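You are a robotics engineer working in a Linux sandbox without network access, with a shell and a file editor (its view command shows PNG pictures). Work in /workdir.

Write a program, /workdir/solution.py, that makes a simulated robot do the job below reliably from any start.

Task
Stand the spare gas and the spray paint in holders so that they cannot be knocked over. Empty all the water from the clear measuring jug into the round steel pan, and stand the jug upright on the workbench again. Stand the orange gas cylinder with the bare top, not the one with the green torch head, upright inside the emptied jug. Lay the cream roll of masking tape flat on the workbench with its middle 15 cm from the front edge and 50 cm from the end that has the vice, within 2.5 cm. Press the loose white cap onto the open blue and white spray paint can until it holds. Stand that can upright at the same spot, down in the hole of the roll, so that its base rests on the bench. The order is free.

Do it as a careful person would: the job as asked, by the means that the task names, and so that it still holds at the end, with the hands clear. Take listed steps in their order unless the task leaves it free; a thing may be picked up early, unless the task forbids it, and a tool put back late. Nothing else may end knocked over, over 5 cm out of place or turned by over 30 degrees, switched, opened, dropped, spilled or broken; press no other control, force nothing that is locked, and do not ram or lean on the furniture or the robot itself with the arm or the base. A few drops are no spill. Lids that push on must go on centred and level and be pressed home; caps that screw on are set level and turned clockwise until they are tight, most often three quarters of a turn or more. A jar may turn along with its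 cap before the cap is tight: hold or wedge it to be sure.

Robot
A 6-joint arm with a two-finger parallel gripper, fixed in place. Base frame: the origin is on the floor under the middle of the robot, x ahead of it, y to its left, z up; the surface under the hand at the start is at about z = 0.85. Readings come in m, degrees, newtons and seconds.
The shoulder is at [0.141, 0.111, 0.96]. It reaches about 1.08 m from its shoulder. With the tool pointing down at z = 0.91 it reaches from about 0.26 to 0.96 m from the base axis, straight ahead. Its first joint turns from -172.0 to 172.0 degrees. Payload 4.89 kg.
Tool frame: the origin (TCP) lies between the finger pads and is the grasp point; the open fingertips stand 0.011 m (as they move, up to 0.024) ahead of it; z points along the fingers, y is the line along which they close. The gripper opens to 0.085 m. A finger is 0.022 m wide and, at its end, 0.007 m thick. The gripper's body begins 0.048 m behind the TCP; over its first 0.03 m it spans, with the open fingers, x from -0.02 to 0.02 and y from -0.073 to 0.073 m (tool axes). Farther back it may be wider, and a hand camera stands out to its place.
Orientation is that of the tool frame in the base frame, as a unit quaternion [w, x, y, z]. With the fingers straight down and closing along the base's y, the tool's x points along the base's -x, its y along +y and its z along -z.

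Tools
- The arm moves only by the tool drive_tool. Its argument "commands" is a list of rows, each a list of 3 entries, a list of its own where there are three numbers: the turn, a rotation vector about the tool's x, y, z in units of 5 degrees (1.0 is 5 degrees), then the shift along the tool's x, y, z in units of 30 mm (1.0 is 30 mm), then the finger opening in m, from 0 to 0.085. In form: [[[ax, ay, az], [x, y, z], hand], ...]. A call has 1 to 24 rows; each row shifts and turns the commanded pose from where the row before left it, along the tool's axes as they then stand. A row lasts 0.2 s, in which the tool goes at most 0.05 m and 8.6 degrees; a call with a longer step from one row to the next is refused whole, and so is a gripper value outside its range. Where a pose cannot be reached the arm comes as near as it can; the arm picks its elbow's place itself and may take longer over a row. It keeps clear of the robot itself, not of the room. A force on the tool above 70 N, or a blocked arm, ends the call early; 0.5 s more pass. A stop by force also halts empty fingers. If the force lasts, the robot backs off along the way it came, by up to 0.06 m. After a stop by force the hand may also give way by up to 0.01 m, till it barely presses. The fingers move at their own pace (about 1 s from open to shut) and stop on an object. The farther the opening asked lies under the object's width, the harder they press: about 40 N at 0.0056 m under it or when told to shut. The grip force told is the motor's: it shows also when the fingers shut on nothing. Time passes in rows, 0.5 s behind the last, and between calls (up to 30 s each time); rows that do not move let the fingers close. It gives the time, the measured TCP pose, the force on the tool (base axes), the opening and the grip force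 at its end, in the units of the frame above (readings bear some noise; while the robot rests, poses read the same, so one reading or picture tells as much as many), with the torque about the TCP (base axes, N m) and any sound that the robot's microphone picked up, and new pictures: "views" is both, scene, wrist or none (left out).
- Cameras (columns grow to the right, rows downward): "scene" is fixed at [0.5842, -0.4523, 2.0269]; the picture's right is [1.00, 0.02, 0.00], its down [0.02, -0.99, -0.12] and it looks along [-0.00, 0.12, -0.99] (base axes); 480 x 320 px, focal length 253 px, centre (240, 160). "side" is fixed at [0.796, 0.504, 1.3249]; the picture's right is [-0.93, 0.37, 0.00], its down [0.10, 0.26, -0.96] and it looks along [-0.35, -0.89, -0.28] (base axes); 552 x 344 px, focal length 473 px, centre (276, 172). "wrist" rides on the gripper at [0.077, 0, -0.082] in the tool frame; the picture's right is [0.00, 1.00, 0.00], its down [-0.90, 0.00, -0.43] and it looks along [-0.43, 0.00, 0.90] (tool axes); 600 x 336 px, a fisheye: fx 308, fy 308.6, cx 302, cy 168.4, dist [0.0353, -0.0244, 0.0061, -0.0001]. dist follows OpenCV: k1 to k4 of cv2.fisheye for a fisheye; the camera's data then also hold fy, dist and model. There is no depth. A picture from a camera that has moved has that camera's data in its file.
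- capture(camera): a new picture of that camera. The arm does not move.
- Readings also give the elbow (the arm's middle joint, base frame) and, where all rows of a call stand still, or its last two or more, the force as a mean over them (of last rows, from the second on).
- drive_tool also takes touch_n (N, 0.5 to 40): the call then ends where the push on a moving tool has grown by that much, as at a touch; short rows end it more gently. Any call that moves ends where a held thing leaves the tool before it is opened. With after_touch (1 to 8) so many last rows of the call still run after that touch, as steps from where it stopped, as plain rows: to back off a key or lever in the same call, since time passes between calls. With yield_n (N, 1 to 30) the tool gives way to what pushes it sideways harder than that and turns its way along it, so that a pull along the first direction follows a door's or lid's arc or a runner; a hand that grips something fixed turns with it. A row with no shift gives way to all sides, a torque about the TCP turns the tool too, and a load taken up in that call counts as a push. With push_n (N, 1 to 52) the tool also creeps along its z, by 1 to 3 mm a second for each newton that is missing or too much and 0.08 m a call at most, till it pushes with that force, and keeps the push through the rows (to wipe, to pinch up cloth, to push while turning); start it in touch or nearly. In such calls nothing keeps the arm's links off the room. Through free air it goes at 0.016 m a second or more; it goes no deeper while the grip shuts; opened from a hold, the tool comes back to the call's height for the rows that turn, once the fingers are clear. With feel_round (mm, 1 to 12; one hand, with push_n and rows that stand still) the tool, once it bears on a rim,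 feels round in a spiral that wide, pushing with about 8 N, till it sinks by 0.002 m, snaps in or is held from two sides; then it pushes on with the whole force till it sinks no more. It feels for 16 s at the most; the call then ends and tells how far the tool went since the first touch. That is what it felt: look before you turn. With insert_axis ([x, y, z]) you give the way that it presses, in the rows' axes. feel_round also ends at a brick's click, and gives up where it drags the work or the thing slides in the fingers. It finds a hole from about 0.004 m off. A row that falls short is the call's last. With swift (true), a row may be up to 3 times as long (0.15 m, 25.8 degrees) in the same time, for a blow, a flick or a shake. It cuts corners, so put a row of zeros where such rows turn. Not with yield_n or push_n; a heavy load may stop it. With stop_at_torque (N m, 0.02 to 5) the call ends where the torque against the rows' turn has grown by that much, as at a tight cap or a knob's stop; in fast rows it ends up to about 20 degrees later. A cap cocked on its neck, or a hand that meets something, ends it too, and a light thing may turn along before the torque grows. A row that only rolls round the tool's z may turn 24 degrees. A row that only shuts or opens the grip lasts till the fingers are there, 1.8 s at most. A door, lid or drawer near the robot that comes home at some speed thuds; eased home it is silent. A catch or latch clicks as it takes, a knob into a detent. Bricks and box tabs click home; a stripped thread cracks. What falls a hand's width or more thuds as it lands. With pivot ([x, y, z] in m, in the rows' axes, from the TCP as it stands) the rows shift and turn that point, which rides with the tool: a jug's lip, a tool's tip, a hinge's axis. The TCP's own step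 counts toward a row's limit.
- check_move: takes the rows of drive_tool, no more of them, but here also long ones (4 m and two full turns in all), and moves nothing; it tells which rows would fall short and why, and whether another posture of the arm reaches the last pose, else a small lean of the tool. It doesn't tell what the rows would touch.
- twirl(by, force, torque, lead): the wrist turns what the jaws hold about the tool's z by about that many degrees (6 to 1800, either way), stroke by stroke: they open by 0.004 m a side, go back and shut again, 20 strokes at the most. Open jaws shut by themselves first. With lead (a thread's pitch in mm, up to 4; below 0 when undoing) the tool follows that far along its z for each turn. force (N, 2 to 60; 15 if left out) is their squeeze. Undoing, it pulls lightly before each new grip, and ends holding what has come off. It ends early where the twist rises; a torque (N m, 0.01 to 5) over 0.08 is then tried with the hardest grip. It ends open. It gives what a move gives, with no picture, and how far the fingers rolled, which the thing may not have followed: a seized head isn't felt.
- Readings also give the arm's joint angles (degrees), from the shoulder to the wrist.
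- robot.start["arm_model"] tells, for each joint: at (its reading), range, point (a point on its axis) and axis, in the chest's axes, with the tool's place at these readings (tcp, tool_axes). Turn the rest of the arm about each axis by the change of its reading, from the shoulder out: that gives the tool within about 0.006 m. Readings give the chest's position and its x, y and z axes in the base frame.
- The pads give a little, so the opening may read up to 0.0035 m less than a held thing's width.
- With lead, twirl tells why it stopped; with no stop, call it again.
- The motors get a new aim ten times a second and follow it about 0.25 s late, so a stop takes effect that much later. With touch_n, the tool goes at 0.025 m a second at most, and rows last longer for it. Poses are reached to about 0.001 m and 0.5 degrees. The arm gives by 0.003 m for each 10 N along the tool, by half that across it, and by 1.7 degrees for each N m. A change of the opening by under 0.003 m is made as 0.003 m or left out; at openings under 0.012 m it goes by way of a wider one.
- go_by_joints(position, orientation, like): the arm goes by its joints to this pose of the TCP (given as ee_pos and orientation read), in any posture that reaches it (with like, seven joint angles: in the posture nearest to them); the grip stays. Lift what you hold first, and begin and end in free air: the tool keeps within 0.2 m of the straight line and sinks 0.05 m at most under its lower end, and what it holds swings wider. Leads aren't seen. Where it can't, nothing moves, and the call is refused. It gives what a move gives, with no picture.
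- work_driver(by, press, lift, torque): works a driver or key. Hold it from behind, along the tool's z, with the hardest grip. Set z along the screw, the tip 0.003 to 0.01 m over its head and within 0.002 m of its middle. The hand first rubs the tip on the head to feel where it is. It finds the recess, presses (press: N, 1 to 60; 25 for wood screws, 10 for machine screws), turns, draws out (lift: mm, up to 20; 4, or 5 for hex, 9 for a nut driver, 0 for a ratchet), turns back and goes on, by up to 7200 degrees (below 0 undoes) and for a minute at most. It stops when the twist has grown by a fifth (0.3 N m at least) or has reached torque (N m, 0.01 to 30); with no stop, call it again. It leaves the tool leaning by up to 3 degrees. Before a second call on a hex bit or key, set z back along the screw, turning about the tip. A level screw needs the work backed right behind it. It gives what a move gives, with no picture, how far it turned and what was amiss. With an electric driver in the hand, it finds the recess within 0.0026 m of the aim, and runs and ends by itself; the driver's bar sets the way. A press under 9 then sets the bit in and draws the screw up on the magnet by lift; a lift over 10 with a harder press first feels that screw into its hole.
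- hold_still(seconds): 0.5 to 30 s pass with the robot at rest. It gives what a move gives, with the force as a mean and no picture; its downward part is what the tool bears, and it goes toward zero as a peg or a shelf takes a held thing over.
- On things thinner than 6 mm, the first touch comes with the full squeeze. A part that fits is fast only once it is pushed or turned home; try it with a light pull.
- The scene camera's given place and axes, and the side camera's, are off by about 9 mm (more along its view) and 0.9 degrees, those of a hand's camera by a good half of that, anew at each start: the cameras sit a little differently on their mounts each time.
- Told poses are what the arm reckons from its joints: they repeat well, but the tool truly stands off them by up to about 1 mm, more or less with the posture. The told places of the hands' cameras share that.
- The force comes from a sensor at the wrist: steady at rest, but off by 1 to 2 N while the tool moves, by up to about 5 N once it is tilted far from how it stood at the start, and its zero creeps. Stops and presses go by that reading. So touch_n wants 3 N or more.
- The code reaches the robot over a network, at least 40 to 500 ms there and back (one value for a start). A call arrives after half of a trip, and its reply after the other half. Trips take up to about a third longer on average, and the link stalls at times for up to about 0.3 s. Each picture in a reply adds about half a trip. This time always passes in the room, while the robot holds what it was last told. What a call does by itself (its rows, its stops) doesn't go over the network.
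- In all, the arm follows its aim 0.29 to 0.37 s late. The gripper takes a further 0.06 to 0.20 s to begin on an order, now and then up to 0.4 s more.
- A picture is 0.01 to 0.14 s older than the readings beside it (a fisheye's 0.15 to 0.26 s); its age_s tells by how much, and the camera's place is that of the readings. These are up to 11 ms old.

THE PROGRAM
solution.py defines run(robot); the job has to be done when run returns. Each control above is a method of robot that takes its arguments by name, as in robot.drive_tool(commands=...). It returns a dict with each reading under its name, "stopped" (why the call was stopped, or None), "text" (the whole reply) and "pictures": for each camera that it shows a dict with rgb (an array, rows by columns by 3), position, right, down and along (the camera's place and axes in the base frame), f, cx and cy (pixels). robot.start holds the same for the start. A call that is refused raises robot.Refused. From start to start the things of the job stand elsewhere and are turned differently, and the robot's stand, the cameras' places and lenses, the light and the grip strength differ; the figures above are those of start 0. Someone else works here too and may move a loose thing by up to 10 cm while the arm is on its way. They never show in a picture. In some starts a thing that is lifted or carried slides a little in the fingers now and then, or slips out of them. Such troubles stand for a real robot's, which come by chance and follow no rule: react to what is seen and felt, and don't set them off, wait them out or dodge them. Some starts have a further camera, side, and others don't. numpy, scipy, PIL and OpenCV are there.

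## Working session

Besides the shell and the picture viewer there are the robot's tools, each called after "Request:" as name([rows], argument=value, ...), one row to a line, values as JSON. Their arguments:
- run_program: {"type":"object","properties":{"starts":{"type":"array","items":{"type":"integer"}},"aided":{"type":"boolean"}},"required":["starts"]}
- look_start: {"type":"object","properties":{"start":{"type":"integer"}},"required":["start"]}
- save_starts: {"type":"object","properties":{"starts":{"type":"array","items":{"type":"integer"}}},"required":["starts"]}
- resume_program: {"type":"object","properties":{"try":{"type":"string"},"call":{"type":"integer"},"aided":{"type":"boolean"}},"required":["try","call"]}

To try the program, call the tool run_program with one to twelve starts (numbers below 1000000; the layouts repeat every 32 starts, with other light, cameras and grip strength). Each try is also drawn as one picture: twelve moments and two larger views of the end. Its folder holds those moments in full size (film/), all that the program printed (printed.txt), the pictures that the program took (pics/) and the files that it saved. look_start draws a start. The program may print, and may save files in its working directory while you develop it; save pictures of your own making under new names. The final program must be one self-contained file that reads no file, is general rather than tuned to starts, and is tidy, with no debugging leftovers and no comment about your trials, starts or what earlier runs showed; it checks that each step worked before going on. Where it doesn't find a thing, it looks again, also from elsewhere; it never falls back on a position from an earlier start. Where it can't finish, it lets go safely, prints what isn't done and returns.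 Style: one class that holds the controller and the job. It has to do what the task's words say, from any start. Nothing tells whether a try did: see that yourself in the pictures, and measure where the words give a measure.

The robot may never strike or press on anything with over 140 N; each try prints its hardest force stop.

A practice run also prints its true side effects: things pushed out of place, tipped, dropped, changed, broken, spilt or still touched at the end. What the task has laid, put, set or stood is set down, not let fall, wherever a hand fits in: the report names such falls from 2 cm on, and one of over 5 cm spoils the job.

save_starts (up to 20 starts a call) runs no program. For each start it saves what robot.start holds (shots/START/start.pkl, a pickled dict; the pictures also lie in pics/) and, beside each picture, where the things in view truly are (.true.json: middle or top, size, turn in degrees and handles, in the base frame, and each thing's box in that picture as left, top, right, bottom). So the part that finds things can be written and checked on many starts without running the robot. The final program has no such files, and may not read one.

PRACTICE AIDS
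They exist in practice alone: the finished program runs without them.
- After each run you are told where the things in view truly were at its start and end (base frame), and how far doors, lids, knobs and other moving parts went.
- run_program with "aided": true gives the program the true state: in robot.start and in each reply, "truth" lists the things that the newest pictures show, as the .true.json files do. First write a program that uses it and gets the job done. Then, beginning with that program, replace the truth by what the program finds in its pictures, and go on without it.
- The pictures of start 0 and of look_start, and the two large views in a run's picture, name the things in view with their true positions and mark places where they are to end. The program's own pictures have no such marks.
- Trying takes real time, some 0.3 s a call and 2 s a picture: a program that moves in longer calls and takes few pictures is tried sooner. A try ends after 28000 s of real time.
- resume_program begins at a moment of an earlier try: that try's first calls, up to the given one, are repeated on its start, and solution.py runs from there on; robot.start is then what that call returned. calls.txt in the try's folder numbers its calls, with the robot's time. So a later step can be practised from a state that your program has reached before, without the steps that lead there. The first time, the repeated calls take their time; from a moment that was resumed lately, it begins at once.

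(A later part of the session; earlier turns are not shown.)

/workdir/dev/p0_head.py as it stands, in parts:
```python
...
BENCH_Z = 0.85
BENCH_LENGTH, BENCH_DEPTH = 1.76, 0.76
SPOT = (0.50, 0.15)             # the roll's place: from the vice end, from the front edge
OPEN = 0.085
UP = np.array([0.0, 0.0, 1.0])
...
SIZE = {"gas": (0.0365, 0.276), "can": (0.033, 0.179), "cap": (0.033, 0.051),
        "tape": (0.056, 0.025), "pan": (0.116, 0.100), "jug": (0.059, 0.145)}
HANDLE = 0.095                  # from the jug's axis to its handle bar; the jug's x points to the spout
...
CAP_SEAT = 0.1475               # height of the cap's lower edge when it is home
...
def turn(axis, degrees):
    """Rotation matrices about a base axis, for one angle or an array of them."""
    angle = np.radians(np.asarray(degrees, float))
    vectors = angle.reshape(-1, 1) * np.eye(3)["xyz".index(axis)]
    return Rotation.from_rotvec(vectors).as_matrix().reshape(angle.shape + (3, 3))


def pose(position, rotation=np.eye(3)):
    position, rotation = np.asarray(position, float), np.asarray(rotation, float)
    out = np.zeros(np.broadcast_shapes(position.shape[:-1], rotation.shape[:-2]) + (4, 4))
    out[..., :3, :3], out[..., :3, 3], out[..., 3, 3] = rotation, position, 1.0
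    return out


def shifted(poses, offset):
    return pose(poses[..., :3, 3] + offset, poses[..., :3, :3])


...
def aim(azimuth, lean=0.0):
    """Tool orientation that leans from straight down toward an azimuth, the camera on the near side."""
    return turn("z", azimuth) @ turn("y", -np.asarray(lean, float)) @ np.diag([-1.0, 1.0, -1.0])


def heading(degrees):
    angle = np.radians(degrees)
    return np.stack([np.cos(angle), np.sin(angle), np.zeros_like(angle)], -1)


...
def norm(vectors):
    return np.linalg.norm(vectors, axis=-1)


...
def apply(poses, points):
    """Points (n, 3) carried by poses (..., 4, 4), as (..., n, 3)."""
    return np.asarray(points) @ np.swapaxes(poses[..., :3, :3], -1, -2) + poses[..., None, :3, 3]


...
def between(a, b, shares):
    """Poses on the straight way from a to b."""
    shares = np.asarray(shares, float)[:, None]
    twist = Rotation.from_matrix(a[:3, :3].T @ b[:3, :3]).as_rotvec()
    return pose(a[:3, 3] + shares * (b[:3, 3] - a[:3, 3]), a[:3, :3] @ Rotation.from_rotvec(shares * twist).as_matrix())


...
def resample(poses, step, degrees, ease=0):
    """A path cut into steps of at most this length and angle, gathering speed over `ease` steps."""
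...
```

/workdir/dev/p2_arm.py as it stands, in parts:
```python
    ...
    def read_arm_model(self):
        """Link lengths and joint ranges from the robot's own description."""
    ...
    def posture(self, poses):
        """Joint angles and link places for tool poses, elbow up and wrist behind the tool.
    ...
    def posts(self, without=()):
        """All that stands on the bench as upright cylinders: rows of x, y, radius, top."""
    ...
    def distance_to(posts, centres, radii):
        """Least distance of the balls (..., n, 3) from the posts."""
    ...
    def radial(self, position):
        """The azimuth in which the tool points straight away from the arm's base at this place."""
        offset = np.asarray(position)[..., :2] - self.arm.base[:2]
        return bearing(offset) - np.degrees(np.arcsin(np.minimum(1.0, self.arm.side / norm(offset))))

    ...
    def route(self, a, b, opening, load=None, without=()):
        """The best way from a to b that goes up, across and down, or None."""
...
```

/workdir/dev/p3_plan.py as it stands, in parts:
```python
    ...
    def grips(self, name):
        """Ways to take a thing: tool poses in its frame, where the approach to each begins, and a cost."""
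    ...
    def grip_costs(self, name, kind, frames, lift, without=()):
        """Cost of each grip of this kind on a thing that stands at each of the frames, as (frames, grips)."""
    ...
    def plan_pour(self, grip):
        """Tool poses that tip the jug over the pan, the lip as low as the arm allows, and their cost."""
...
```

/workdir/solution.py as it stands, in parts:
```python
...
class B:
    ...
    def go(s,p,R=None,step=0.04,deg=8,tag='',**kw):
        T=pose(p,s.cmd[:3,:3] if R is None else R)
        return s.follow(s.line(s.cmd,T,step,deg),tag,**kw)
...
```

```bash
cd /workdir/dev; cat > p1_ctrl.py <<'E'
class Job:
    """The arm's controller, its eyes, and the job."""

    def __init__(self, robot):
        self.robot = robot
        self.state = robot.start
        self.arm = self.read_arm_model()
        self.aimed = self.measured()        # the commanded tool pose
        self.opening = OPEN                 # the commanded finger opening
        self.bench = None                   # frame at the front corner by the vice: x along the front, y inward
        self.things = {}                    # name -> frame at the middle of its foot
        self.clutter = np.zeros((0, 4))
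        self.held = None                    # name of the thing in the hand
        self.grip = None                    # the tool's pose in the frame of the held thing
        self.way = None                     # how that thing was approached
        self.emptied = False
        self.init_vision()

    # ------------------------------------------------------------------ moving

    def measured(self):
        w, x, y, z = self.state["orientation"]
        return pose(self.state["ee_pos"], Rotation.from_quat([x, y, z, w]).as_matrix())

    def send(self, poses, touch=None):
        """One call of at most 24 rows. True if it ended at a touch; other stops raise."""
        steps = np.linalg.inv(np.concatenate([[self.aimed], poses[:-1]])) @ poses
        turns = Rotation.from_matrix(steps[:, :3, :3]).as_rotvec(degrees=True) / 5.0
        rows = [[t.tolist(), s.tolist(), float(self.opening)] for t, s in zip(turns, steps[:, :3, 3] / 0.03)]
        self.state = self.robot.drive_tool(commands=rows, **({"touch_n": touch} if touch else {}))
        stopped = self.state["stopped"]
        self.aimed = self.measured() if stopped else poses[-1]
        if stopped and "left the tool" in stopped:
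            name, self.held = self.held, None
            raise RuntimeError(f"the {name} slipped out of the fingers")
        if stopped and not (touch and "as much as was asked" in stopped):
            raise RuntimeError(stopped)
        return bool(stopped)

    def follow(self, path, step=0.04, degrees=8.0, ease=2, touch=None, rest=0):
        """Drive along a path from the commanded pose, easing in and out of each call."""
        path = np.concatenate([[self.aimed], path])
        rows = resample(path, step, degrees)
        calls = math.ceil(len(rows) / (22 - ease - rest))
        for index, part in enumerate(np.array_split(rows, calls)):
            part = resample(np.concatenate([[self.aimed], part]), step * 1.001, degrees * 1.001, ease)
            if index == calls - 1:
                part = np.concatenate([part, np.repeat(part[-1:], rest, axis=0)])
            if self.send(part, touch):
                return True
        return False

    def move(self, target, step=0.02, **options):
        return self.follow(target[None], step, **options)

    def align(self, target):
        """A short, exact move: it starts from the measured pose, so that no drift is carried along."""
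        self.aimed = self.measured()
        self.move(target, 0.015, ease=1, rest=2)

    def feel(self, target, force=4.0):
        """A slow move that ends at a touch. Returns how far short of the target it ended."""
        touched = self.move(target, 0.004, degrees=2.0, ease=0, touch=force)
        return norm(self.aimed[:3, 3] - target[:3, 3]) if touched else 0.0

    def fingers(self, opening):
        self.opening = opening
        self.send(self.aimed[None])

    def weigh(self):
        """The downward load on the tool."""
        self.state = self.robot.hold_still(seconds=0.6)
        return -self.state["force"][2]

    def travel(self, target, without=()):
        """Go to a pose over and around all that stands on the bench."""
        load = (self.held, self.grip) if self.held else None
        width = self.state["opening"] if self.held else max(self.opening, self.state["opening"])
        path = self.route(self.aimed, target, width, load, without)
        if path is None:
            raise RuntimeError("no free way for the arm")
        if self.held == "jug" and not self.emptied:
            self.follow(path[1:], 0.02, 4.0, ease=4, rest=1)
        else:
            self.follow(path[1:], 0.03 if self.held else 0.045, 7.0, rest=2)

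    def rise(self, height):
        """Go straight up, as far as the arm reaches."""
        poses = shifted(self.aimed, np.linspace(0.0, height, 11)[:, None] * UP)
        reachable = np.logical_and.accumulate(self.posture(poses).slack[1:] > -2.0)
        if reachable.any():
            self.move(poses[1:][reachable][-1], 0.015 if self.held else 0.03, rest=1)

E
cat > p6_job.py <<'E'
    # ------------------------------------------------------------------ taking and setting down

    def spot(self):
        """The frame of the place where the roll belongs."""
        return pose(apply(self.bench, [[*SPOT, 0.0]])[0])

    def free_places(self, name, margin):
        """Points of the bench where a thing has room, away from the edges and from the roll's place."""
        along, inward = np.meshgrid(np.arange(0.1, BENCH_LENGTH - 0.1, 0.03), np.arange(0.1, BENCH_DEPTH - 0.1, 0.03))
        points = apply(self.bench, np.stack([along.ravel(), inward.ravel(), 0.0 * along.ravel()], -1))
        reach = norm(points[:, :2] - self.arm.base[:2])
        radius = SIZE[name][0]
        free = self.distance_to(self.posts((name,)), points[:, None], radius) > margin
        free &= (reach > 0.42) & (reach < 0.82) & (norm(points - self.spot()[:3, 3]) > radius + 0.15)
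        return points[free]

    def jug_places(self):
        """Frames in which the jug has room to stand, and how far each is from where it stood."""
        points = self.free_places("jug", 0.045)
        frames = pose(points[:, None], turn("z", np.arange(0.0, 360.0, 20.0))).reshape(-1, 4, 4)
        frames = frames[self.distance_to(self.posts(("jug",)), apply(frames, [[-HANDLE, 0, 0.02]]), 0.0) > 0.045]
        frames = frames[norm(apply(frames, [[-HANDLE, 0, 0]])[:, 0] - self.spot()[:3, 3]) > 0.17]
        if not len(frames):
            raise RuntimeError("no room for the jug")
        return frames, norm(frames[:, :3, 3] - self.things["jug"][:3, 3])

    def take(self, name, kind, choose):
        """Grip a thing and lift it a little. `choose` gives the cost of each way to grip it as it stands."""
        ways = self.grips(kind)
        width = {"gas": 0.070, "can": 0.066, "cap": 0.066, "tape": 0.019, "jug": 0.010, "rim": 0.005}[kind]
        for _ in range(4):
            costs = choose()
            index = np.argmin(costs)
            if not np.isfinite(costs[index]):
                raise RuntimeError(f"no room to grip the {name}")
            tool, near = ways.tool[index], ways.near[index]
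            self.opening = ways.opening
            if kind != "jug":
                self.travel(shifted(self.things[name] @ near, 0.06 * UP))
                if self.refresh(name) > 0.025:
                    continue
                self.align(self.things[name] @ near)
            else:
                self.travel(self.things[name] @ near)
            if self.refresh(name) < 0.015:
                break
        else:
            raise RuntimeError(f"the {name} doesn't stay where it was seen")
        frame = self.things[name]
        self.align(frame @ near)
        self.way = SimpleNamespace(back=np.linalg.inv(tool) @ near, opening=ways.opening, kind=kind, index=index)
        if kind == "jug":
            short = self.feel(frame @ between(near, tool, [0.72])[0], 5.0)
            if not short:
                self.fingers(0.019)
                short = self.feel(frame @ tool, 7.0)
        else:
            short = self.feel(frame @ tool, 5.0)
        if short > 0.005:
            self.opening = ways.opening
            self.move(frame @ near, 0.01)
            raise RuntimeError(f"the fingers met something on their way to the {name}")
        self.tare = self.weigh()
        self.fingers(0.0)
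        if abs(self.state["opening"] - width) > 0.0042:
            self.let_go()
            raise RuntimeError(f"the fingers didn't close on the {name}")
        self.held, self.grip = name, np.linalg.inv(frame) @ self.measured()
        self.move(shifted(self.aimed, 0.04 * UP), 0.008, rest=1)
        self.trace("lifted")

    def let_go(self):
        """Open the fingers and draw them back the way they came."""
        self.held = None
        away = self.aimed @ self.way.back
        if self.way.kind == "jug":
            self.fingers(0.019)
            self.move(between(self.aimed, away, [0.35])[0], 0.005, ease=0)
        self.fingers(self.way.opening)
        self.move(away, 0.01, rest=2)

    def set_down(self, frame, clear=0.04, without=()):
        """Carry the held thing over a place, lower it till it stands, and let go."""
        name = self.held
        self.travel(shifted(frame @ self.grip, clear * UP), without)
        self.trace("over")
        self.align(shifted(frame @ self.grip, clear * UP))
        short = self.feel(shifted(frame @ self.grip, -0.012 * UP), 3.0 if name == "tape" else 4.0)
        self.trace(f"down {short - 0.012:.4f}")
        self.things[name] = frame
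        self.let_go()

    def shift(self, name, frames, extra=0.0, kind=None, **options):
        """Take a thing and stand it in the handiest of these frames."""
        kind = kind or name
        at_end = self.grip_costs(name, kind, frames, 0.06, options.get("without", ())) + np.reshape(extra, (-1, 1))
        self.take(name, kind, lambda: self.grip_costs(name, kind, self.things[name][None], 0.06)[0] + at_end.min(0))
        self.set_down(frames[np.argmin(at_end[:, self.way.index])], **options)

    def turned(self, frame):
        """The same place in all turns about the vertical, with a small cost for turning."""
        angles = np.arange(-180.0, 180.0, 15.0)
        return pose(frame[:3, 3], turn("z", angles)), (angles / 180.0) ** 2

    def clear_spot(self):
        """Move aside whatever stands where the roll belongs."""
        for name in ("can", "cap"):
            if norm(self.things[name][:2, 3] - self.spot()[:2, 3]) < SIZE[name][0] + SIZE["tape"][0] + 0.012:
                self.locate(name)
                points = self.free_places(name, 0.06)
                distance = norm(points - self.things[name][:3, 3])
                order = np.argsort(distance)[:25]
                self.shift(name, pose(points[order]), 5.0 * distance[order])

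    # ------------------------------------------------------------------ the steps of the job

    def empty_jug(self):
        self.locate("jug")
        ways = self.grips("jug")
        pours = np.array([self.plan_pour(tool).cost for tool in ways.tool])
        if not np.isfinite(pours).any():
            raise RuntimeError("the arm can't pour into the pan where it stands")

        def handiness(frames):
            return self.grip_costs("jug", "jug", frames, 0.12) + 0.5 * (pours - pours.min())

        if handiness(self.things["jug"][None]).min() > 1.3:
            frames, distance = self.jug_places()
            cost = handiness(frames).min(1) + 4.0 * distance
            order = np.argsort(cost)[:40]
            self.shift("jug", frames[order], 2.0 * cost[order], "rim")
            self.locate("jug")
        self.take("jug", "jug", lambda: handiness(self.things["jug"][None])[0])
        full = self.weigh() - self.tare
        self.pour()
        self.stand_jug()
        print("full", full)

    def pour(self):
        plan = self.plan_pour(self.grip)
        if not np.isfinite(plan.cost):
            raise RuntimeError("the arm can't pour into the pan where it stands")
        self.travel(plan.path[0])
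        self.trace("over pan")
        self.follow(plan.path[plan.tilts <= 30.0], 0.012, 3.0, ease=3)
        self.follow(plan.path[plan.tilts > 30.0], 0.005, 1.2, ease=1)
        self.state = self.robot.hold_still(seconds=4.0)
        self.trace("poured")
        self.follow(plan.path[::-1], 0.02, 5.0)
        self.emptied = True

    def stand_jug(self):
        frames, distance = self.jug_places()
        cost = self.grip_costs("jug", "jug", frames, 0.12)[:, self.way.index] + 4.0 * distance
        order = np.argsort(cost)[:40]
        for_gas = self.grip_costs("gas", "gas", pose(frames[order, :3, 3]), 0.18, ("jug",)).min(1)
        self.set_down(frames[order[np.argmin(cost[order] + for_gas)]])

    def stand_gas(self):
        self.locate("jug")
        frames, turning = self.turned(shifted(self.things["jug"], 0.004 * UP))
        at_end = self.grip_costs("gas", "gas", frames, 0.18) + turning[:, None]
        self.take("gas", "gas", lambda: self.grip_costs("gas", "gas", self.things["gas"][None], 0.18)[0] + at_end.min(0))
        frame = frames[np.argmin(at_end[:, self.way.index])]
        self.set_down(frame, SIZE["jug"][1] + 0.035)

    def lay_tape(self):
        self.clear_spot()
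        self.shift("tape", *self.turned(self.spot()))
        self.rise(0.06)
        self.refresh("tape")

    def stand_can(self):
        self.shift("can", *self.turned(self.things["tape"]), clear=0.055, without=("tape",))
        self.refresh("can")

    def press_cap(self):
        seat = shifted(self.things["can"], CAP_SEAT * UP)
        frames, turning = self.turned(seat)
        at_end = self.grip_costs("cap", "cap", frames, 0.06, ("can",)) + 8.0 * turning[:, None]
        self.take("cap", "cap", lambda: self.grip_costs("cap", "cap", self.things["cap"][None], 0.06)[0] + at_end.min(0))
        target = frames[np.argmin(at_end[:, self.way.index])] @ self.grip
        self.travel(shifted(target, 0.065 * UP))
        self.trace("over")
        self.refresh("can")
        target[:2, 3] += self.things["can"][:2, 3] - seat[:2, 3]
        self.align(shifted(target, 0.04 * UP))
        short = self.feel(shifted(target, -0.01 * UP), 5.0)
        self.trace(f"touch {short - 0.01:.4f}")
        for _ in range(3):
            self.move(shifted(self.aimed, -0.003 * UP), 0.001, ease=0, rest=2)
            self.trace(f"press {self.aimed[2, 3] - target[2, 3]:.4f}")
        self.move(shifted(self.aimed, 0.018 * UP), 0.003, ease=0, rest=2)
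        print("pull", self.weigh() - self.tare)
        self.feel(shifted(self.aimed, -0.02 * UP), 4.0)
        self.things["cap"] = shifted(self.things["can"], CAP_SEAT * UP)
        self.let_go()
        self.refresh("cap")

    def recover(self):
        if self.held:
            self.set_down(self.things[self.held])
        self.fingers(max(self.opening, 0.03))
        self.rise(0.15)
        self.survey_things()

    def run(self):
        self.survey()
        for step in (self.empty_jug, self.stand_gas, self.lay_tape, self.stand_can, self.press_cap):
            for _ in range(3):
                try:
                    step()
                    break
                except RuntimeError as trouble:
                    print(f"{step.__name__}: {trouble}")
                    self.recover()
        self.rise(0.1)


E
cat > p4_truth.py <<'E'
    def init_vision(self):
        self.log = []; self.truth = {}; self.note(self.robot.start); self.first = dict(self.truth)

    def note(self, rep):
        for t in rep.get("truth", []):
            old = self.truth.get(t["name"])
            if old and "centre" in t and norm(np.array(old["centre"]) - t["centre"]) > 0.006 and NAMES.get(t["name"]) != self.held:
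                print("   MOVED", t["name"], old["centre"], "->", t["centre"], t.get("tilt"), "t", self.state["t"], "tcp", self.state["ee_pos"])
            self.truth[t["name"]] = t

    def snap(self, camera, tag):
        rep = self.robot.capture(camera=camera); self.note(rep)
        self.log.append(dict(tag=tag, cam=camera, pic=rep["pictures"][camera], T=self.measured(), opening=self.state["opening"], held=self.held, truth=dict(self.truth), seen=[t["name"] for t in rep["truth"]], t=self.state["t"], emptied=self.emptied))

    def true_frame(self, name):
        t = self.truth.get({v: k for k, v in NAMES.items()}[name])
        if t is None:
            return pose(apply(self.bench, [[0.36, 0.05, 0]])[0])
        c = np.array(t["centre"]); c[2] = t["foot_top_z"][0]
        if name == "jug":
            return pose(c - 0.016 * heading(t["yaw"]), turn("z", t["yaw"] + 180))
        return pose(c)

    def trace(self, tag):
        if tag in ("over", "over pan", "lifted"):
            self.snap("wrist", f"{self.held} {tag}")
            if tag != "lifted" and self.held in ("jug", "gas"):
                self.snap("scene", f"{self.held} {tag}")
            t = self.truth.get({v: k for k, v in NAMES.items()}[self.held])
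            exp = self.measured() @ np.linalg.inv(self.grip)
            c = apply(exp, [[-0.016 if self.held == "jug" else 0, 0, SIZE[self.held][1] / 2]])[0]
            if t: print("  ", self.held, tag, "t", self.state["t"], "slide(tool) mm", np.round((np.array(t["centre"]) - c) @ self.measured()[:3, :3] * 1000), "tilt", t["tilt"], "op", self.state["opening"], self.state["finger_force"])
        else:
            print("  ", self.held, tag, self.state["force"], [l for l in self.state["text"].split("\n") if "sound" in l or "hear" in l])

    def view_from(self, target, distance, slant, azimuth, spread=0.0):
        """The reachable tool pose whose camera comes nearest to this view of a point."""
        more, steeper, turned = (a.ravel() for a in np.meshgrid([0.0, 0.05, 0.1, 0.2], [0.0, 8.0, 16.0, 26.0, 36.0, -10.0], np.arange(-180.0, 180.0, 15.0)))
        attitude = aim(azimuth + turned, slant + steeper - 25.6)
        camera = target - (distance + more)[:, None] * (attitude @ [-0.432, 0.0, 0.902])
        poses = pose(camera - attitude @ [0.077, 0.0, -0.082], attitude)
        cost = self.cost([poses], self.opening) + more / 0.06 + abs(steeper) / 12.0 + abs(turned) / 60.0
        return poses[np.argmin(cost)]

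    def survey(self):
        b = self.truth["workbench top"]; u = heading(b["yaw"] + 180.); v = heading(b["yaw"] + 90.)
        self.bench = np.eye(4); self.bench[:3, 0] = u; self.bench[:3, 1] = v; self.bench[:3, 3] = np.array(b["top"]) - 0.88 * u - 0.38 * v
        self.clutter = np.array([[*apply(self.bench, [[a, c, 0]])[0, :2], 0.08, 1.15] for a in np.arange(0.1, 1.5, 0.1) for c in (0.05, 0.15, 0.25, 0.35)])
        for along, inward, distance, slant, turned in ((0.95, 0.2, 0.55, 15, 0), (0.7, 0.25, 0.52, 22, -70), (0.5, 0.36, 0.58, 22, 0), (0.3, 0.25, 0.52, 22, 70), (0.12, 0.12, 0.52, 8, 0)):
            target = apply(self.bench, [[along, inward, 0]])[0]
            self.travel(self.view_from(target, distance, slant, self.radial(target) + turned))
            self.snap("wrist", "survey")
        self.snap("scene", "survey")
        rows = [(0.16,0.04,0.09,0.125),(0.16,-0.05,0.07,0.125),(0.78,0.41,0.06,0.125),(0.84,0.43,0.06,0.125),(0.9,0.45,0.06,0.125),(1.11,0.40,0.06,0.08),(1.17,0.4,0.06,0.08),(1.23,0.4,0.06,0.08)]
        self.clutter = np.array([[*apply(self.bench, [[a, c, 0]])[0, :2], r, BENCH_Z + h] for a, c, r, h in rows])
        self.things = {n: self.true_frame(n) for n in SIZE}

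    def survey_things(self):
        self.snap("scene", "again"); self.snap("wrist", "again")
        self.things = {n: self.true_frame(n) for n in SIZE}

    def refresh(self, name):
        self.snap("wrist", "refresh " + name)
        old = self.things[name]; self.things[name] = self.true_frame(name)
        return norm(old[:2, 3] - self.things[name][:2, 3])

    def locate(self, name):
        for _ in range(2):
            target = self.things[name][:3, 3] + SIZE[name][1] * UP
            self.travel(self.view_from(target, 0.22, 12.0, self.radial(target)))
            self.snap("wrist", "locate " + name)
            old = self.things[name]; self.things[name] = self.true_frame(name)
            if norm(old[:2, 3] - self.things[name][:2, 3]) < 0.03: break

E
cat > p9_dev.py <<'E'
NAMES = {'gas cylinder':'gas','masking tape':'tape','quench pan':'pan','spray can':'can','lid':'cap','measuring jug':'jug'}
def run(robot):
    import pickle, sys, io, traceback
    out = open('out.txt', 'w'); real = sys.stdout; sys.stdout = out
    job = Job(robot)
    try:
        job.run()
    except Exception:
        traceback.print_exc(file=out)
    finally:
        sys.stdout = real; out.close()
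        pickle.dump(job.log, open('log.pkl', 'wb'))
E
cat p0_head.py p1_ctrl.py p2_arm.py p3_plan.py p4_truth.py p6_job.py p9_dev.py > ../solution.py
```

```text
(no output)
```

Request:
run_program(starts=[1], aided=true)

```text
start 1: the program ran to its end; ended at 322 s after 166 calls; force stops 0; side effects: none; picture: runs/009_start1/film.png
truly, at the start (base frame, m): measuring jug middle [0.508, -0.186, 0.922], turned -115.0 degrees; quench pan middle [0.523, -0.736, 0.9], turned -38.0 degrees; workbench top top [0.813, -0.318, 0.85], turned -135.0 degrees; gas cylinder middle [0.685, -0.215, 0.988], turned -39.0 degrees; masking tape middle [0.356, -0.535, 0.862], turned 48.0 degrees; spray can middle [0.452, -0.377, 0.939], turned -134.0 degrees
truly, at the end (base frame, m): measuring jug middle [0.515, -0.206, 0.922], turned -178.0 degrees; quench pan middle [0.523, -0.736, 0.9], turned -38.0 degrees; workbench top top [0.813, -0.318, 0.85], turned -135.0 degrees; gas cylinder middle [0.532, -0.205, 0.992], turned -24.0 degrees; masking tape middle [0.382, -0.424, 0.862], turned 48.0 degrees; spray can middle [0.383, -0.423, 0.939], turned -134.0 degrees; lid middle [0.383, -0.423, 1.023], turned -135.0 degrees
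truly, parts that move: vice jaw slides from 0 (shut) to 80 (open) mm: 0 at the start, 0 to 0 on the way, 0 at the end; vice screw bar turns from 0 (shut) to 200 (open) degrees: 0 at the start, 0 to 0 on the way, 0 at the end
```

```bash
cd /workdir; cat $(ls -d runs/* | tail -1)/out.txt | cut -c1-200
```

```text
   jug lifted t 41.3 slide(tool) mm [-1.  4.  3.] tilt 5 op 0.0035 16.7
   MOVED round steel bar [0.919, -0.071, 0.853] -> [0.946, -0.083, 0.853] 0 t 46.5 tcp [0.5581, -0.1571, 1.0182]
   MOVED round steel bar [0.946, -0.083, 0.853] -> [0.919, -0.071, 0.853] 0 t 46.5 tcp [0.5581, -0.1571, 1.0182]
   MOVED round steel bar [0.919, -0.071, 0.853] -> [0.946, -0.083, 0.853] 0 t 46.5 tcp [0.5581, -0.1571, 1.0182]
   jug over t 46.5 slide(tool) mm [-0.  3.  6.] tilt 3 op 0.0032 16.0
   jug down 0.0073 [0.1, -0.1, -5.8] []
   MOVED measuring jug [0.516, -0.203, 0.957] -> [0.518, -0.199, 0.922] 0 t 57.0 tcp [0.5369, -0.212, 1.1127]
   jug lifted t 74.0 slide(tool) mm [ 4. -1.  3.] tilt 5 op 0.0104 19.7
   jug over pan t 92.6 slide(tool) mm [15. -3.  9.] tilt 8 op 0.012 20.1
   jug poured [2.7, 2.9, -4.6] []
   jug over t 134.3 slide(tool) mm [12.  0. 11.] tilt 5 op 0.0099 20.0
   jug down 0.0192 [1.4, 3.9, -2.9] []
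full 6.8
   MOVED measuring jug [0.514, -0.209, 0.945] -> [0.515, -0.206, 0.922] 0 t 149.2 tcp [0.5384, -0.2101, 1.1123]
   MOVED round steel bar [0.946, -0.083, 0.853] -> [0.919, -0.071, 0.853] 0 t 167.9 tcp [0.686, -0.2156, 1.095]
   MOVED round steel bar [0.919, -0.071, 0.853] -> [0.946, -0.083, 0.853] 0 t 167.9 tcp [0.686, -0.2156, 1.095]
   gas lifted t 167.9 slide(tool) mm [ 0. -1. -0.] tilt 0 op 0.0701 19.4
   gas over t 172.1 slide(tool) mm [ 0.  0. -1.] tilt 0 op 0.0701 19.9
   gas down 0.0001 [1.7, 4.3, -8.1] []
   MOVED gas cylinder [0.531, -0.207, 1.171] -> [0.532, -0.205, 0.992] 0 t 194.4 tcp [0.4567, -0.3847, 1.1465]
   can lifted t 210.5 slide(tool) mm [0. 0. 0.] tilt 0 op 0.0659 19.6
   can over t 213.2 slide(tool) mm [ 1. -0.  0.] tilt 0 op 0.0659 19.6
   can down -0.0002 [0.2, -0.3, -2.8] []
   MOVED spray can [0.572, -0.417, 0.979] -> [0.572, -0.417, 0.939] 0 t 225.8 tcp [0.3959, -0.5113, 0.9884]
   tape lifted t 238.2 slide(tool) mm [-0.  1. -0.] tilt 0 op 0.0173 19.8
   tape over t 240.6 slide(tool) mm [ 1.  1. -0.] tilt 0 op 0.0173 19.9
   tape down 0.0001 [0.0, -0.2, 0.5] []
   MOVED masking tape [0.382, -0.423, 0.903] -> [0.382, -0.424, 0.862] 0 t 250.7 tcp [0.4224, -0.4007, 0.9882]
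   can lifted t 267.3 slide(tool) mm [-0.  0.  0.] tilt 0 op 0.0659 19.6
   can over t 270.4 slide(tool) mm [-0.  0.  0.] tilt 0 op 0.0659 19.7
   can down -0.0001 [-0.1, -0.2, -2.3] []
   MOVED spray can [0.383, -0.425, 0.994] -> [0.382, -0.424, 0.939] 0 t 280.1 tcp [0.3819, -0.4239, 1.065]
   cap lifted t 296.4 slide(tool) mm [ 1.  1. -1.] tilt 0 op 0.0659 19.4
   cap over t 300.8 slide(tool) mm [0. 0. 0.] tilt 0 op 0.0659 19.8
   cap touch 0.0007 [0.0, -0.4, 1.4] []
   cap press -0.0023 [-0.4, -0.6, 6.9] []
   cap press -0.0053 [-2.6, -1.0, 11.7] ['heard: snap']
   cap press -0.0083 [-3.1, -1.2, 16.2] []
pull 4.8
   MOVED lid [0.382, -0.424, 1.089] -> [0.383, -0.423, 1.023] 0 t 320.1 tcp [0.3825, -0.4236, 1.0856]
```

```bash
cd /workdir/dev; python3 - <<'E'
s=open('p4_truth.py').read()
s=s.replace("""if old and "centre" in t and norm(np.array(old["centre"]) - t["centre"]) > 0.006 and NAMES.get(t["name"]) != self.held:""","""if old and t["name"] in NAMES and norm(np.array(old["centre"]) - t["centre"]) > 0.006 and NAMES.get(t["name"]) != self.held and (old["foot_top_z"][0] < 0.856 or t["tilt"] > 5):""")
open('p4_truth.py','w').write(s)
E
cat p0_head.py p1_ctrl.py p2_arm.py p3_plan.py p4_truth.py p6_job.py p9_dev.py > ../solution.py
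```

```text
(no output)
```

Request:
run_program(starts=[2,3,4,5,6,7], aided=true)

```text
start 2: the program ran to its end; ended at 304 s after 151 calls; force stops 0; side effects: none; picture: runs/010_start2/film.png
truly, at the start (base frame, m): measuring jug middle [0.736, -0.347, 0.922], turned -132.0 degrees; quench pan middle [0.668, -0.797, 0.9], turned 1.0 degrees; workbench top top [0.849, -0.424, 0.85], turned -135.0 degrees; gas cylinder middle [0.657, -0.179, 0.988], turned 148.0 degrees; masking tape middle [0.34, -0.869, 0.862], turned -44.0 degrees; spray can middle [0.414, -0.363, 0.939], turned -1.0 degrees
truly, at the end (base frame, m): measuring jug middle [0.658, -0.337, 0.922], turned -161.0 degrees; quench pan middle [0.668, -0.797, 0.9], turned 1.0 degrees; workbench top top [0.849, -0.424, 0.85], turned -135.0 degrees; gas cylinder middle [0.673, -0.333, 0.992], turned 132.0 degrees; masking tape middle [0.416, -0.531, 0.862], turned 46.0 degrees; spray can middle [0.415, -0.53, 0.939], turned -1.0 degrees; lid middle [0.415, -0.53, 1.023], turned -125.0 degrees
truly, parts that move: vice jaw slides from 0 (shut) to 80 (open) mm: 0 at the start, 0 to 0 on the way, 0 at the end; vice screw bar turns from 0 (shut) to 200 (open) degrees: 0 at the start, 0 to 0 on the way, 0 at the end

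start 3: the program ran to its end; ended at 290 s after 149 calls; force stops 0; side effects: none; picture: runs/010_start3/film.png
truly, at the start (base frame, m): measuring jug middle [0.624, -0.264, 0.922], turned -56.0 degrees; quench pan middle [0.69, -0.802, 0.9], turned -166.0 degrees; workbench top top [0.884, -0.389, 0.85], turned -135.0 degrees; gas cylinder middle [0.803, -0.1, 0.988], turned -73.0 degrees; masking tape middle [0.291, -0.67, 0.862], turned -37.0 degrees; spray can middle [0.474, -0.321, 0.939], turned -32.0 degrees
truly, at the end (base frame, m): measuring jug middle [0.633, -0.242, 0.922], turned 60.0 degrees; quench pan middle [0.69, -0.802, 0.9], turned -166.0 degrees; workbench top top [0.884, -0.389, 0.85], turned -135.0 degrees; gas cylinder middle [0.624, -0.256, 0.992], turned -73.0 degrees; masking tape middle [0.453, -0.494, 0.862], turned -53.0 degrees; spray can middle [0.454, -0.495, 0.939], turned -62.0 degrees; lid middle [0.454, -0.495, 1.023], turned -135.0 degrees
truly, parts that move: vice jaw slides from 0 (shut) to 80 (open) mm: 0 at the start, 0 to 0 on the way, 0 at the end; vice screw bar turns from 0 (shut) to 200 (open) degrees: 0 at the start, 0 to 0 on the way, 0 at the end

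start 4: the program ran to its end; ended at 275 s after 129 calls; force stops 0; side effects: none; picture: runs/010_start4/film.png
truly, at the start (base frame, m): measuring jug middle [0.602, -0.244, 0.922], turned -164.0 degrees; quench pan middle [0.652, -0.684, 0.9], turned -73.0 degrees; workbench top top [0.849, -0.353, 0.85], turned -135.0 degrees; gas cylinder middle [0.79, -0.061, 0.988], turned 54.0 degrees; masking tape middle [0.305, -0.694, 0.862], turned -64.0 degrees; spray can middle [0.448, -0.325, 0.939], turned -120.0 degrees; vice jaw middle [0.063, -0.587, 0.92], slid to 0.0 (shut 0.0, open 0.08); vice screw bar middle [0.011, -0.534, 0.896], turned to 0.0 degrees (shut 0.0, open 200.0); lid middle [0.248, -0.488, 0.876], turned -135.0 degrees
truly, at the end (base frame, m): measuring jug middle [0.616, -0.223, 0.922], turned -158.0 degrees; quench pan middle [0.652, -0.684, 0.9], turned -73.0 degrees; workbench top top [0.849, -0.353, 0.85], turned -135.0 degrees; gas cylinder middle [0.634, -0.218, 0.992], turned 38.0 degrees; masking tape middle [0.418, -0.459, 0.862], turned -109.0 degrees; spray can middle [0.417, -0.459, 0.939], turned -120.0 degrees; lid middle [0.417, -0.459, 1.023], turned -135.0 degrees
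truly, parts that move: vice jaw slides from 0 (shut) to 80 (open) mm: 0 at the start, 0 to 0 on the way, 0 at the end; vice screw bar turns from 0 (shut) to 200 (open) degrees: 0 at the start, 0 to 0 on the way, 0 at the end

start 5: the program ran to its end; ended at 247 s after 126 calls; force stops 0; side effects: water jug tipped; picture: runs/010_start5/film.png
truly, at the start (base frame, m): measuring jug middle [0.555, -0.219, 0.922], turned 9.0 degrees; quench pan middle [0.594, -0.636, 0.9], turned -141.0 degrees; workbench top top [0.813, -0.389, 0.85], turned -135.0 degrees; gas cylinder middle [0.767, -0.25, 0.988], turned -104.0 degrees; masking tape middle [0.426, -0.835, 0.862], turned 116.0 degrees; spray can middle [0.507, -0.466, 0.939], turned -66.0 degrees; lid middle [0.212, -0.523, 0.876], turned -135.0 degrees
truly, at the end (base frame, m): measuring jug middle [0.614, -0.338, 0.907], turned 18.0 degrees; quench pan middle [0.594, -0.636, 0.9], turned -141.0 degrees; workbench top top [0.813, -0.389, 0.85], turned -135.0 degrees; gas cylinder middle [0.62, -0.413, 0.888], turned 28.0 degrees; masking tape middle [0.381, -0.495, 0.862], turned 146.0 degrees; spray can middle [0.381, -0.496, 0.939], turned -66.0 degrees; lid middle [0.381, -0.496, 1.023], turned -135.0 degrees
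truly, parts that move: vice jaw slides from 0 (shut) to 80 (open) mm: 0 at the start, 0 to 0 on the way, 0 at the end; vice screw bar turns from 0 (shut) to 200 (open) degrees: 0 at the start, 0 to 0 on the way, 0 at the end

start 6: the program ran to its end; ended at 289 s after 130 calls; force stops 0; side effects: none; picture: runs/010_start6/film.png
truly, at the start (base frame, m): measuring jug middle [0.58, -0.247, 0.922], turned 159.0 degrees; quench pan middle [0.651, -0.671, 0.9], turned 134.0 degrees; workbench top top [0.849, -0.353, 0.85], turned -135.0 degrees; gas cylinder middle [0.746, -0.03, 0.988], turned 96.0 degrees; masking tape middle [0.268, -0.736, 0.862], turned 49.0 degrees; spray can middle [0.529, -0.512, 0.939], turned 2.0 degrees
truly, at the end (base frame, m): measuring jug middle [0.576, -0.257, 0.922], turned -159.0 degrees; quench pan middle [0.651, -0.671, 0.9], turned 134.0 degrees; workbench top top [0.849, -0.353, 0.85], turned -135.0 degrees; gas cylinder middle [0.598, -0.254, 0.992], turned 89.0 degrees; masking tape middle [0.418, -0.458, 0.862], turned 97.0 degrees; spray can middle [0.416, -0.458, 0.939], turned 2.0 degrees; lid middle [0.416, -0.458, 1.023], turned -135.0 degrees
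truly, parts that move: vice jaw slides from 0 (shut) to 80 (open) mm: 0 at the start, 0 to 0 on the way, 0 at the end; vice screw bar turns from 0 (shut) to 200 (open) degrees: 0 at the start, 0 to 0 on the way, 0 at the end

start 7: the program ran to its end; ended at 186 s after 117 calls; force stops 0; side effects: none; picture: runs/010_start7/film.png
truly, at the start (base frame, m): measuring jug middle [0.486, -0.162, 0.922], turned -152.0 degrees; quench pan middle [0.595, -0.602, 0.9], turned -61.0 degrees; workbench top top [0.813, -0.318, 0.85], turned -135.0 degrees; gas cylinder middle [0.791, -0.092, 0.988], turned 25.0 degrees; masking tape middle [0.343, -0.698, 0.862], turned -68.0 degrees; spray can middle [0.582, -0.285, 0.939], turned 132.0 degrees; vice jaw middle [0.028, -0.551, 0.92], slid to 0.0 (shut 0.0, open 0.08); lid middle [0.212, -0.453, 0.876], turned -135.0 degrees; vice screw bar middle [-0.025, -0.498, 0.896], turned to 0.0 degrees (shut 0.0, open 200.0)
truly, at the end (base frame, m): measuring jug middle [0.581, -0.146, 0.922], turned -159.0 degrees; quench pan middle [0.595, -0.602, 0.9], turned -61.0 degrees; workbench top top [0.813, -0.318, 0.85], turned -135.0 degrees; gas cylinder middle [0.789, -0.089, 0.988], turned 24.0 degrees; masking tape middle [0.343, -0.698, 0.862], turned -68.0 degrees; spray can middle [0.582, -0.285, 0.939], turned 132.0 degrees
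truly, parts that move: vice jaw slides from 0 (shut) to 80 (open) mm: 0 at the start, 0 to 0 on the way, 0 at the end; vice screw bar turns from 0 (shut) to 200 (open) degrees: 0 at the start, 0 to 0 on the way, 0 at the end
```

```bash
cd /workdir; for d in $(ls -d runs/* | tail -6); do echo == $d; grep -vE "(down|press|touch|poured) |^(full|pull)" $d/out.txt | grep -vE "mm \[ ?-?[01]\. +-?[01]\. +-?[01]\.\] tilt 0" | cut -c1-170; done
```

```text
== runs/010_start2
   jug lifted t 43.3 slide(tool) mm [ 0. -1.  2.] tilt 5 op 0.0043 21.8
   jug over t 46.7 slide(tool) mm [ 0. -1.  3.] tilt 4 op 0.0043 21.9
   jug lifted t 77.5 slide(tool) mm [13. -2.  8.] tilt 11 op 0.0132 23.4
   jug over pan t 91.2 slide(tool) mm [11. -0.  7.] tilt 7 op 0.012 23.6
   jug over t 132.3 slide(tool) mm [9. 1. 7.] tilt 3 op 0.0096 24.1
   tape lifted t 213.3 slide(tool) mm [-0. -2. -0.] tilt 0 op 0.0168 23.8
   tape over t 217.7 slide(tool) mm [ 1. -2. -0.] tilt 0 op 0.0168 23.6
   cap over t 281.3 slide(tool) mm [ 1.  0. -1.] tilt 1 op 0.0648 21.1
== runs/010_start3
   jug lifted t 38.4 slide(tool) mm [1. 0. 1.] tilt 5 op 0.0048 38.5
   jug over t 48.3 slide(tool) mm [1. 1. 1.] tilt 3 op 0.0048 38.9
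   jug lifted t 76.1 slide(tool) mm [-1. -1.  2.] tilt 2 op 0.0099 40.8
   jug over pan t 90.2 slide(tool) mm [ 1. -1.  3.] tilt 2 op 0.0099 41.1
   jug over t 129.1 slide(tool) mm [-0. -1.  2.] tilt 1 op 0.0099 40.7
== runs/010_start4
   jug lifted t 45.1 slide(tool) mm [2. 1. 2.] tilt 3 op 0.0101 24.1
   jug over pan t 60.0 slide(tool) mm [4. 1. 0.] tilt 3 op 0.0104 24.2
   jug over t 101.3 slide(tool) mm [2. 1. 0.] tilt 2 op 0.0101 24.1
== runs/010_start5
   jug lifted t 41.7 slide(tool) mm [ 1. -1.  2.] tilt 3 op 0.01 30.2
   jug over pan t 53.2 slide(tool) mm [ 6. -2.  6.] tilt 2 op 0.01 30.1
   jug over t 93.0 slide(tool) mm [ 5. -1.  6.] tilt 2 op 0.0095 29.8
   gas over t 131.9 slide(tool) mm [ 5. -0.  4.] tilt 1 op 0.0692 29.0
   MOVED measuring jug [0.585, -0.225, 0.922] -> [0.614, -0.338, 0.907] 86 t 146.4 tcp [0.3953, -0.8021, 0.9865]
   MOVED gas cylinder [0.573, -0.237, 1.167] -> [0.62, -0.413, 0.888] 91 t 146.4 tcp [0.3953, -0.8021, 0.9865]
== runs/010_start6
   jug lifted t 47.9 slide(tool) mm [2. 1. 4.] tilt 4 op 0.0105 21.0
   jug over pan t 64.4 slide(tool) mm [15. -1.  1.] tilt 6 op 0.0117 21.0
   jug over t 107.9 slide(tool) mm [10.  1. -3.] tilt 5 op 0.0096 20.6
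   gas lifted t 146.4 slide(tool) mm [2. 0. 1.] tilt 0 op 0.0696 19.7
   gas over t 151.8 slide(tool) mm [2. 0. 2.] tilt 0 op 0.0696 20.4
   tape over t 195.5 slide(tool) mm [0. 2. 0.] tilt 0 op 0.0189 20.8
== runs/010_start7
   jug lifted t 41.1 slide(tool) mm [-1.  3.  3.] tilt 5 op 0.0036 23.7
   jug over t 44.2 slide(tool) mm [-0.  3.  3.] tilt 3 op 0.0036 23.5
   jug lifted t 72.1 slide(tool) mm [0. 1. 3.] tilt 3 op 0.0099 27.0
   jug over pan t 87.8 slide(tool) mm [4. 0. 2.] tilt 2 op 0.0099 27.0
   jug over t 128.8 slide(tool) mm [12.  1.  7.] tilt 1 op 0.0099 26.6
stand_gas: the gas slipped out of the fingers
stand_gas: no free way for the arm
stand_gas: no free way for the arm
lay_tape: no free way for the arm
lay_tape: no free way for the arm
lay_tape: no free way for the arm
stand_can: no free way for the arm
stand_can: no free way for the arm
stand_can: no free way for the arm
press_cap: no free way for the arm
press_cap: no free way for the arm
press_cap: no free way for the arm
```

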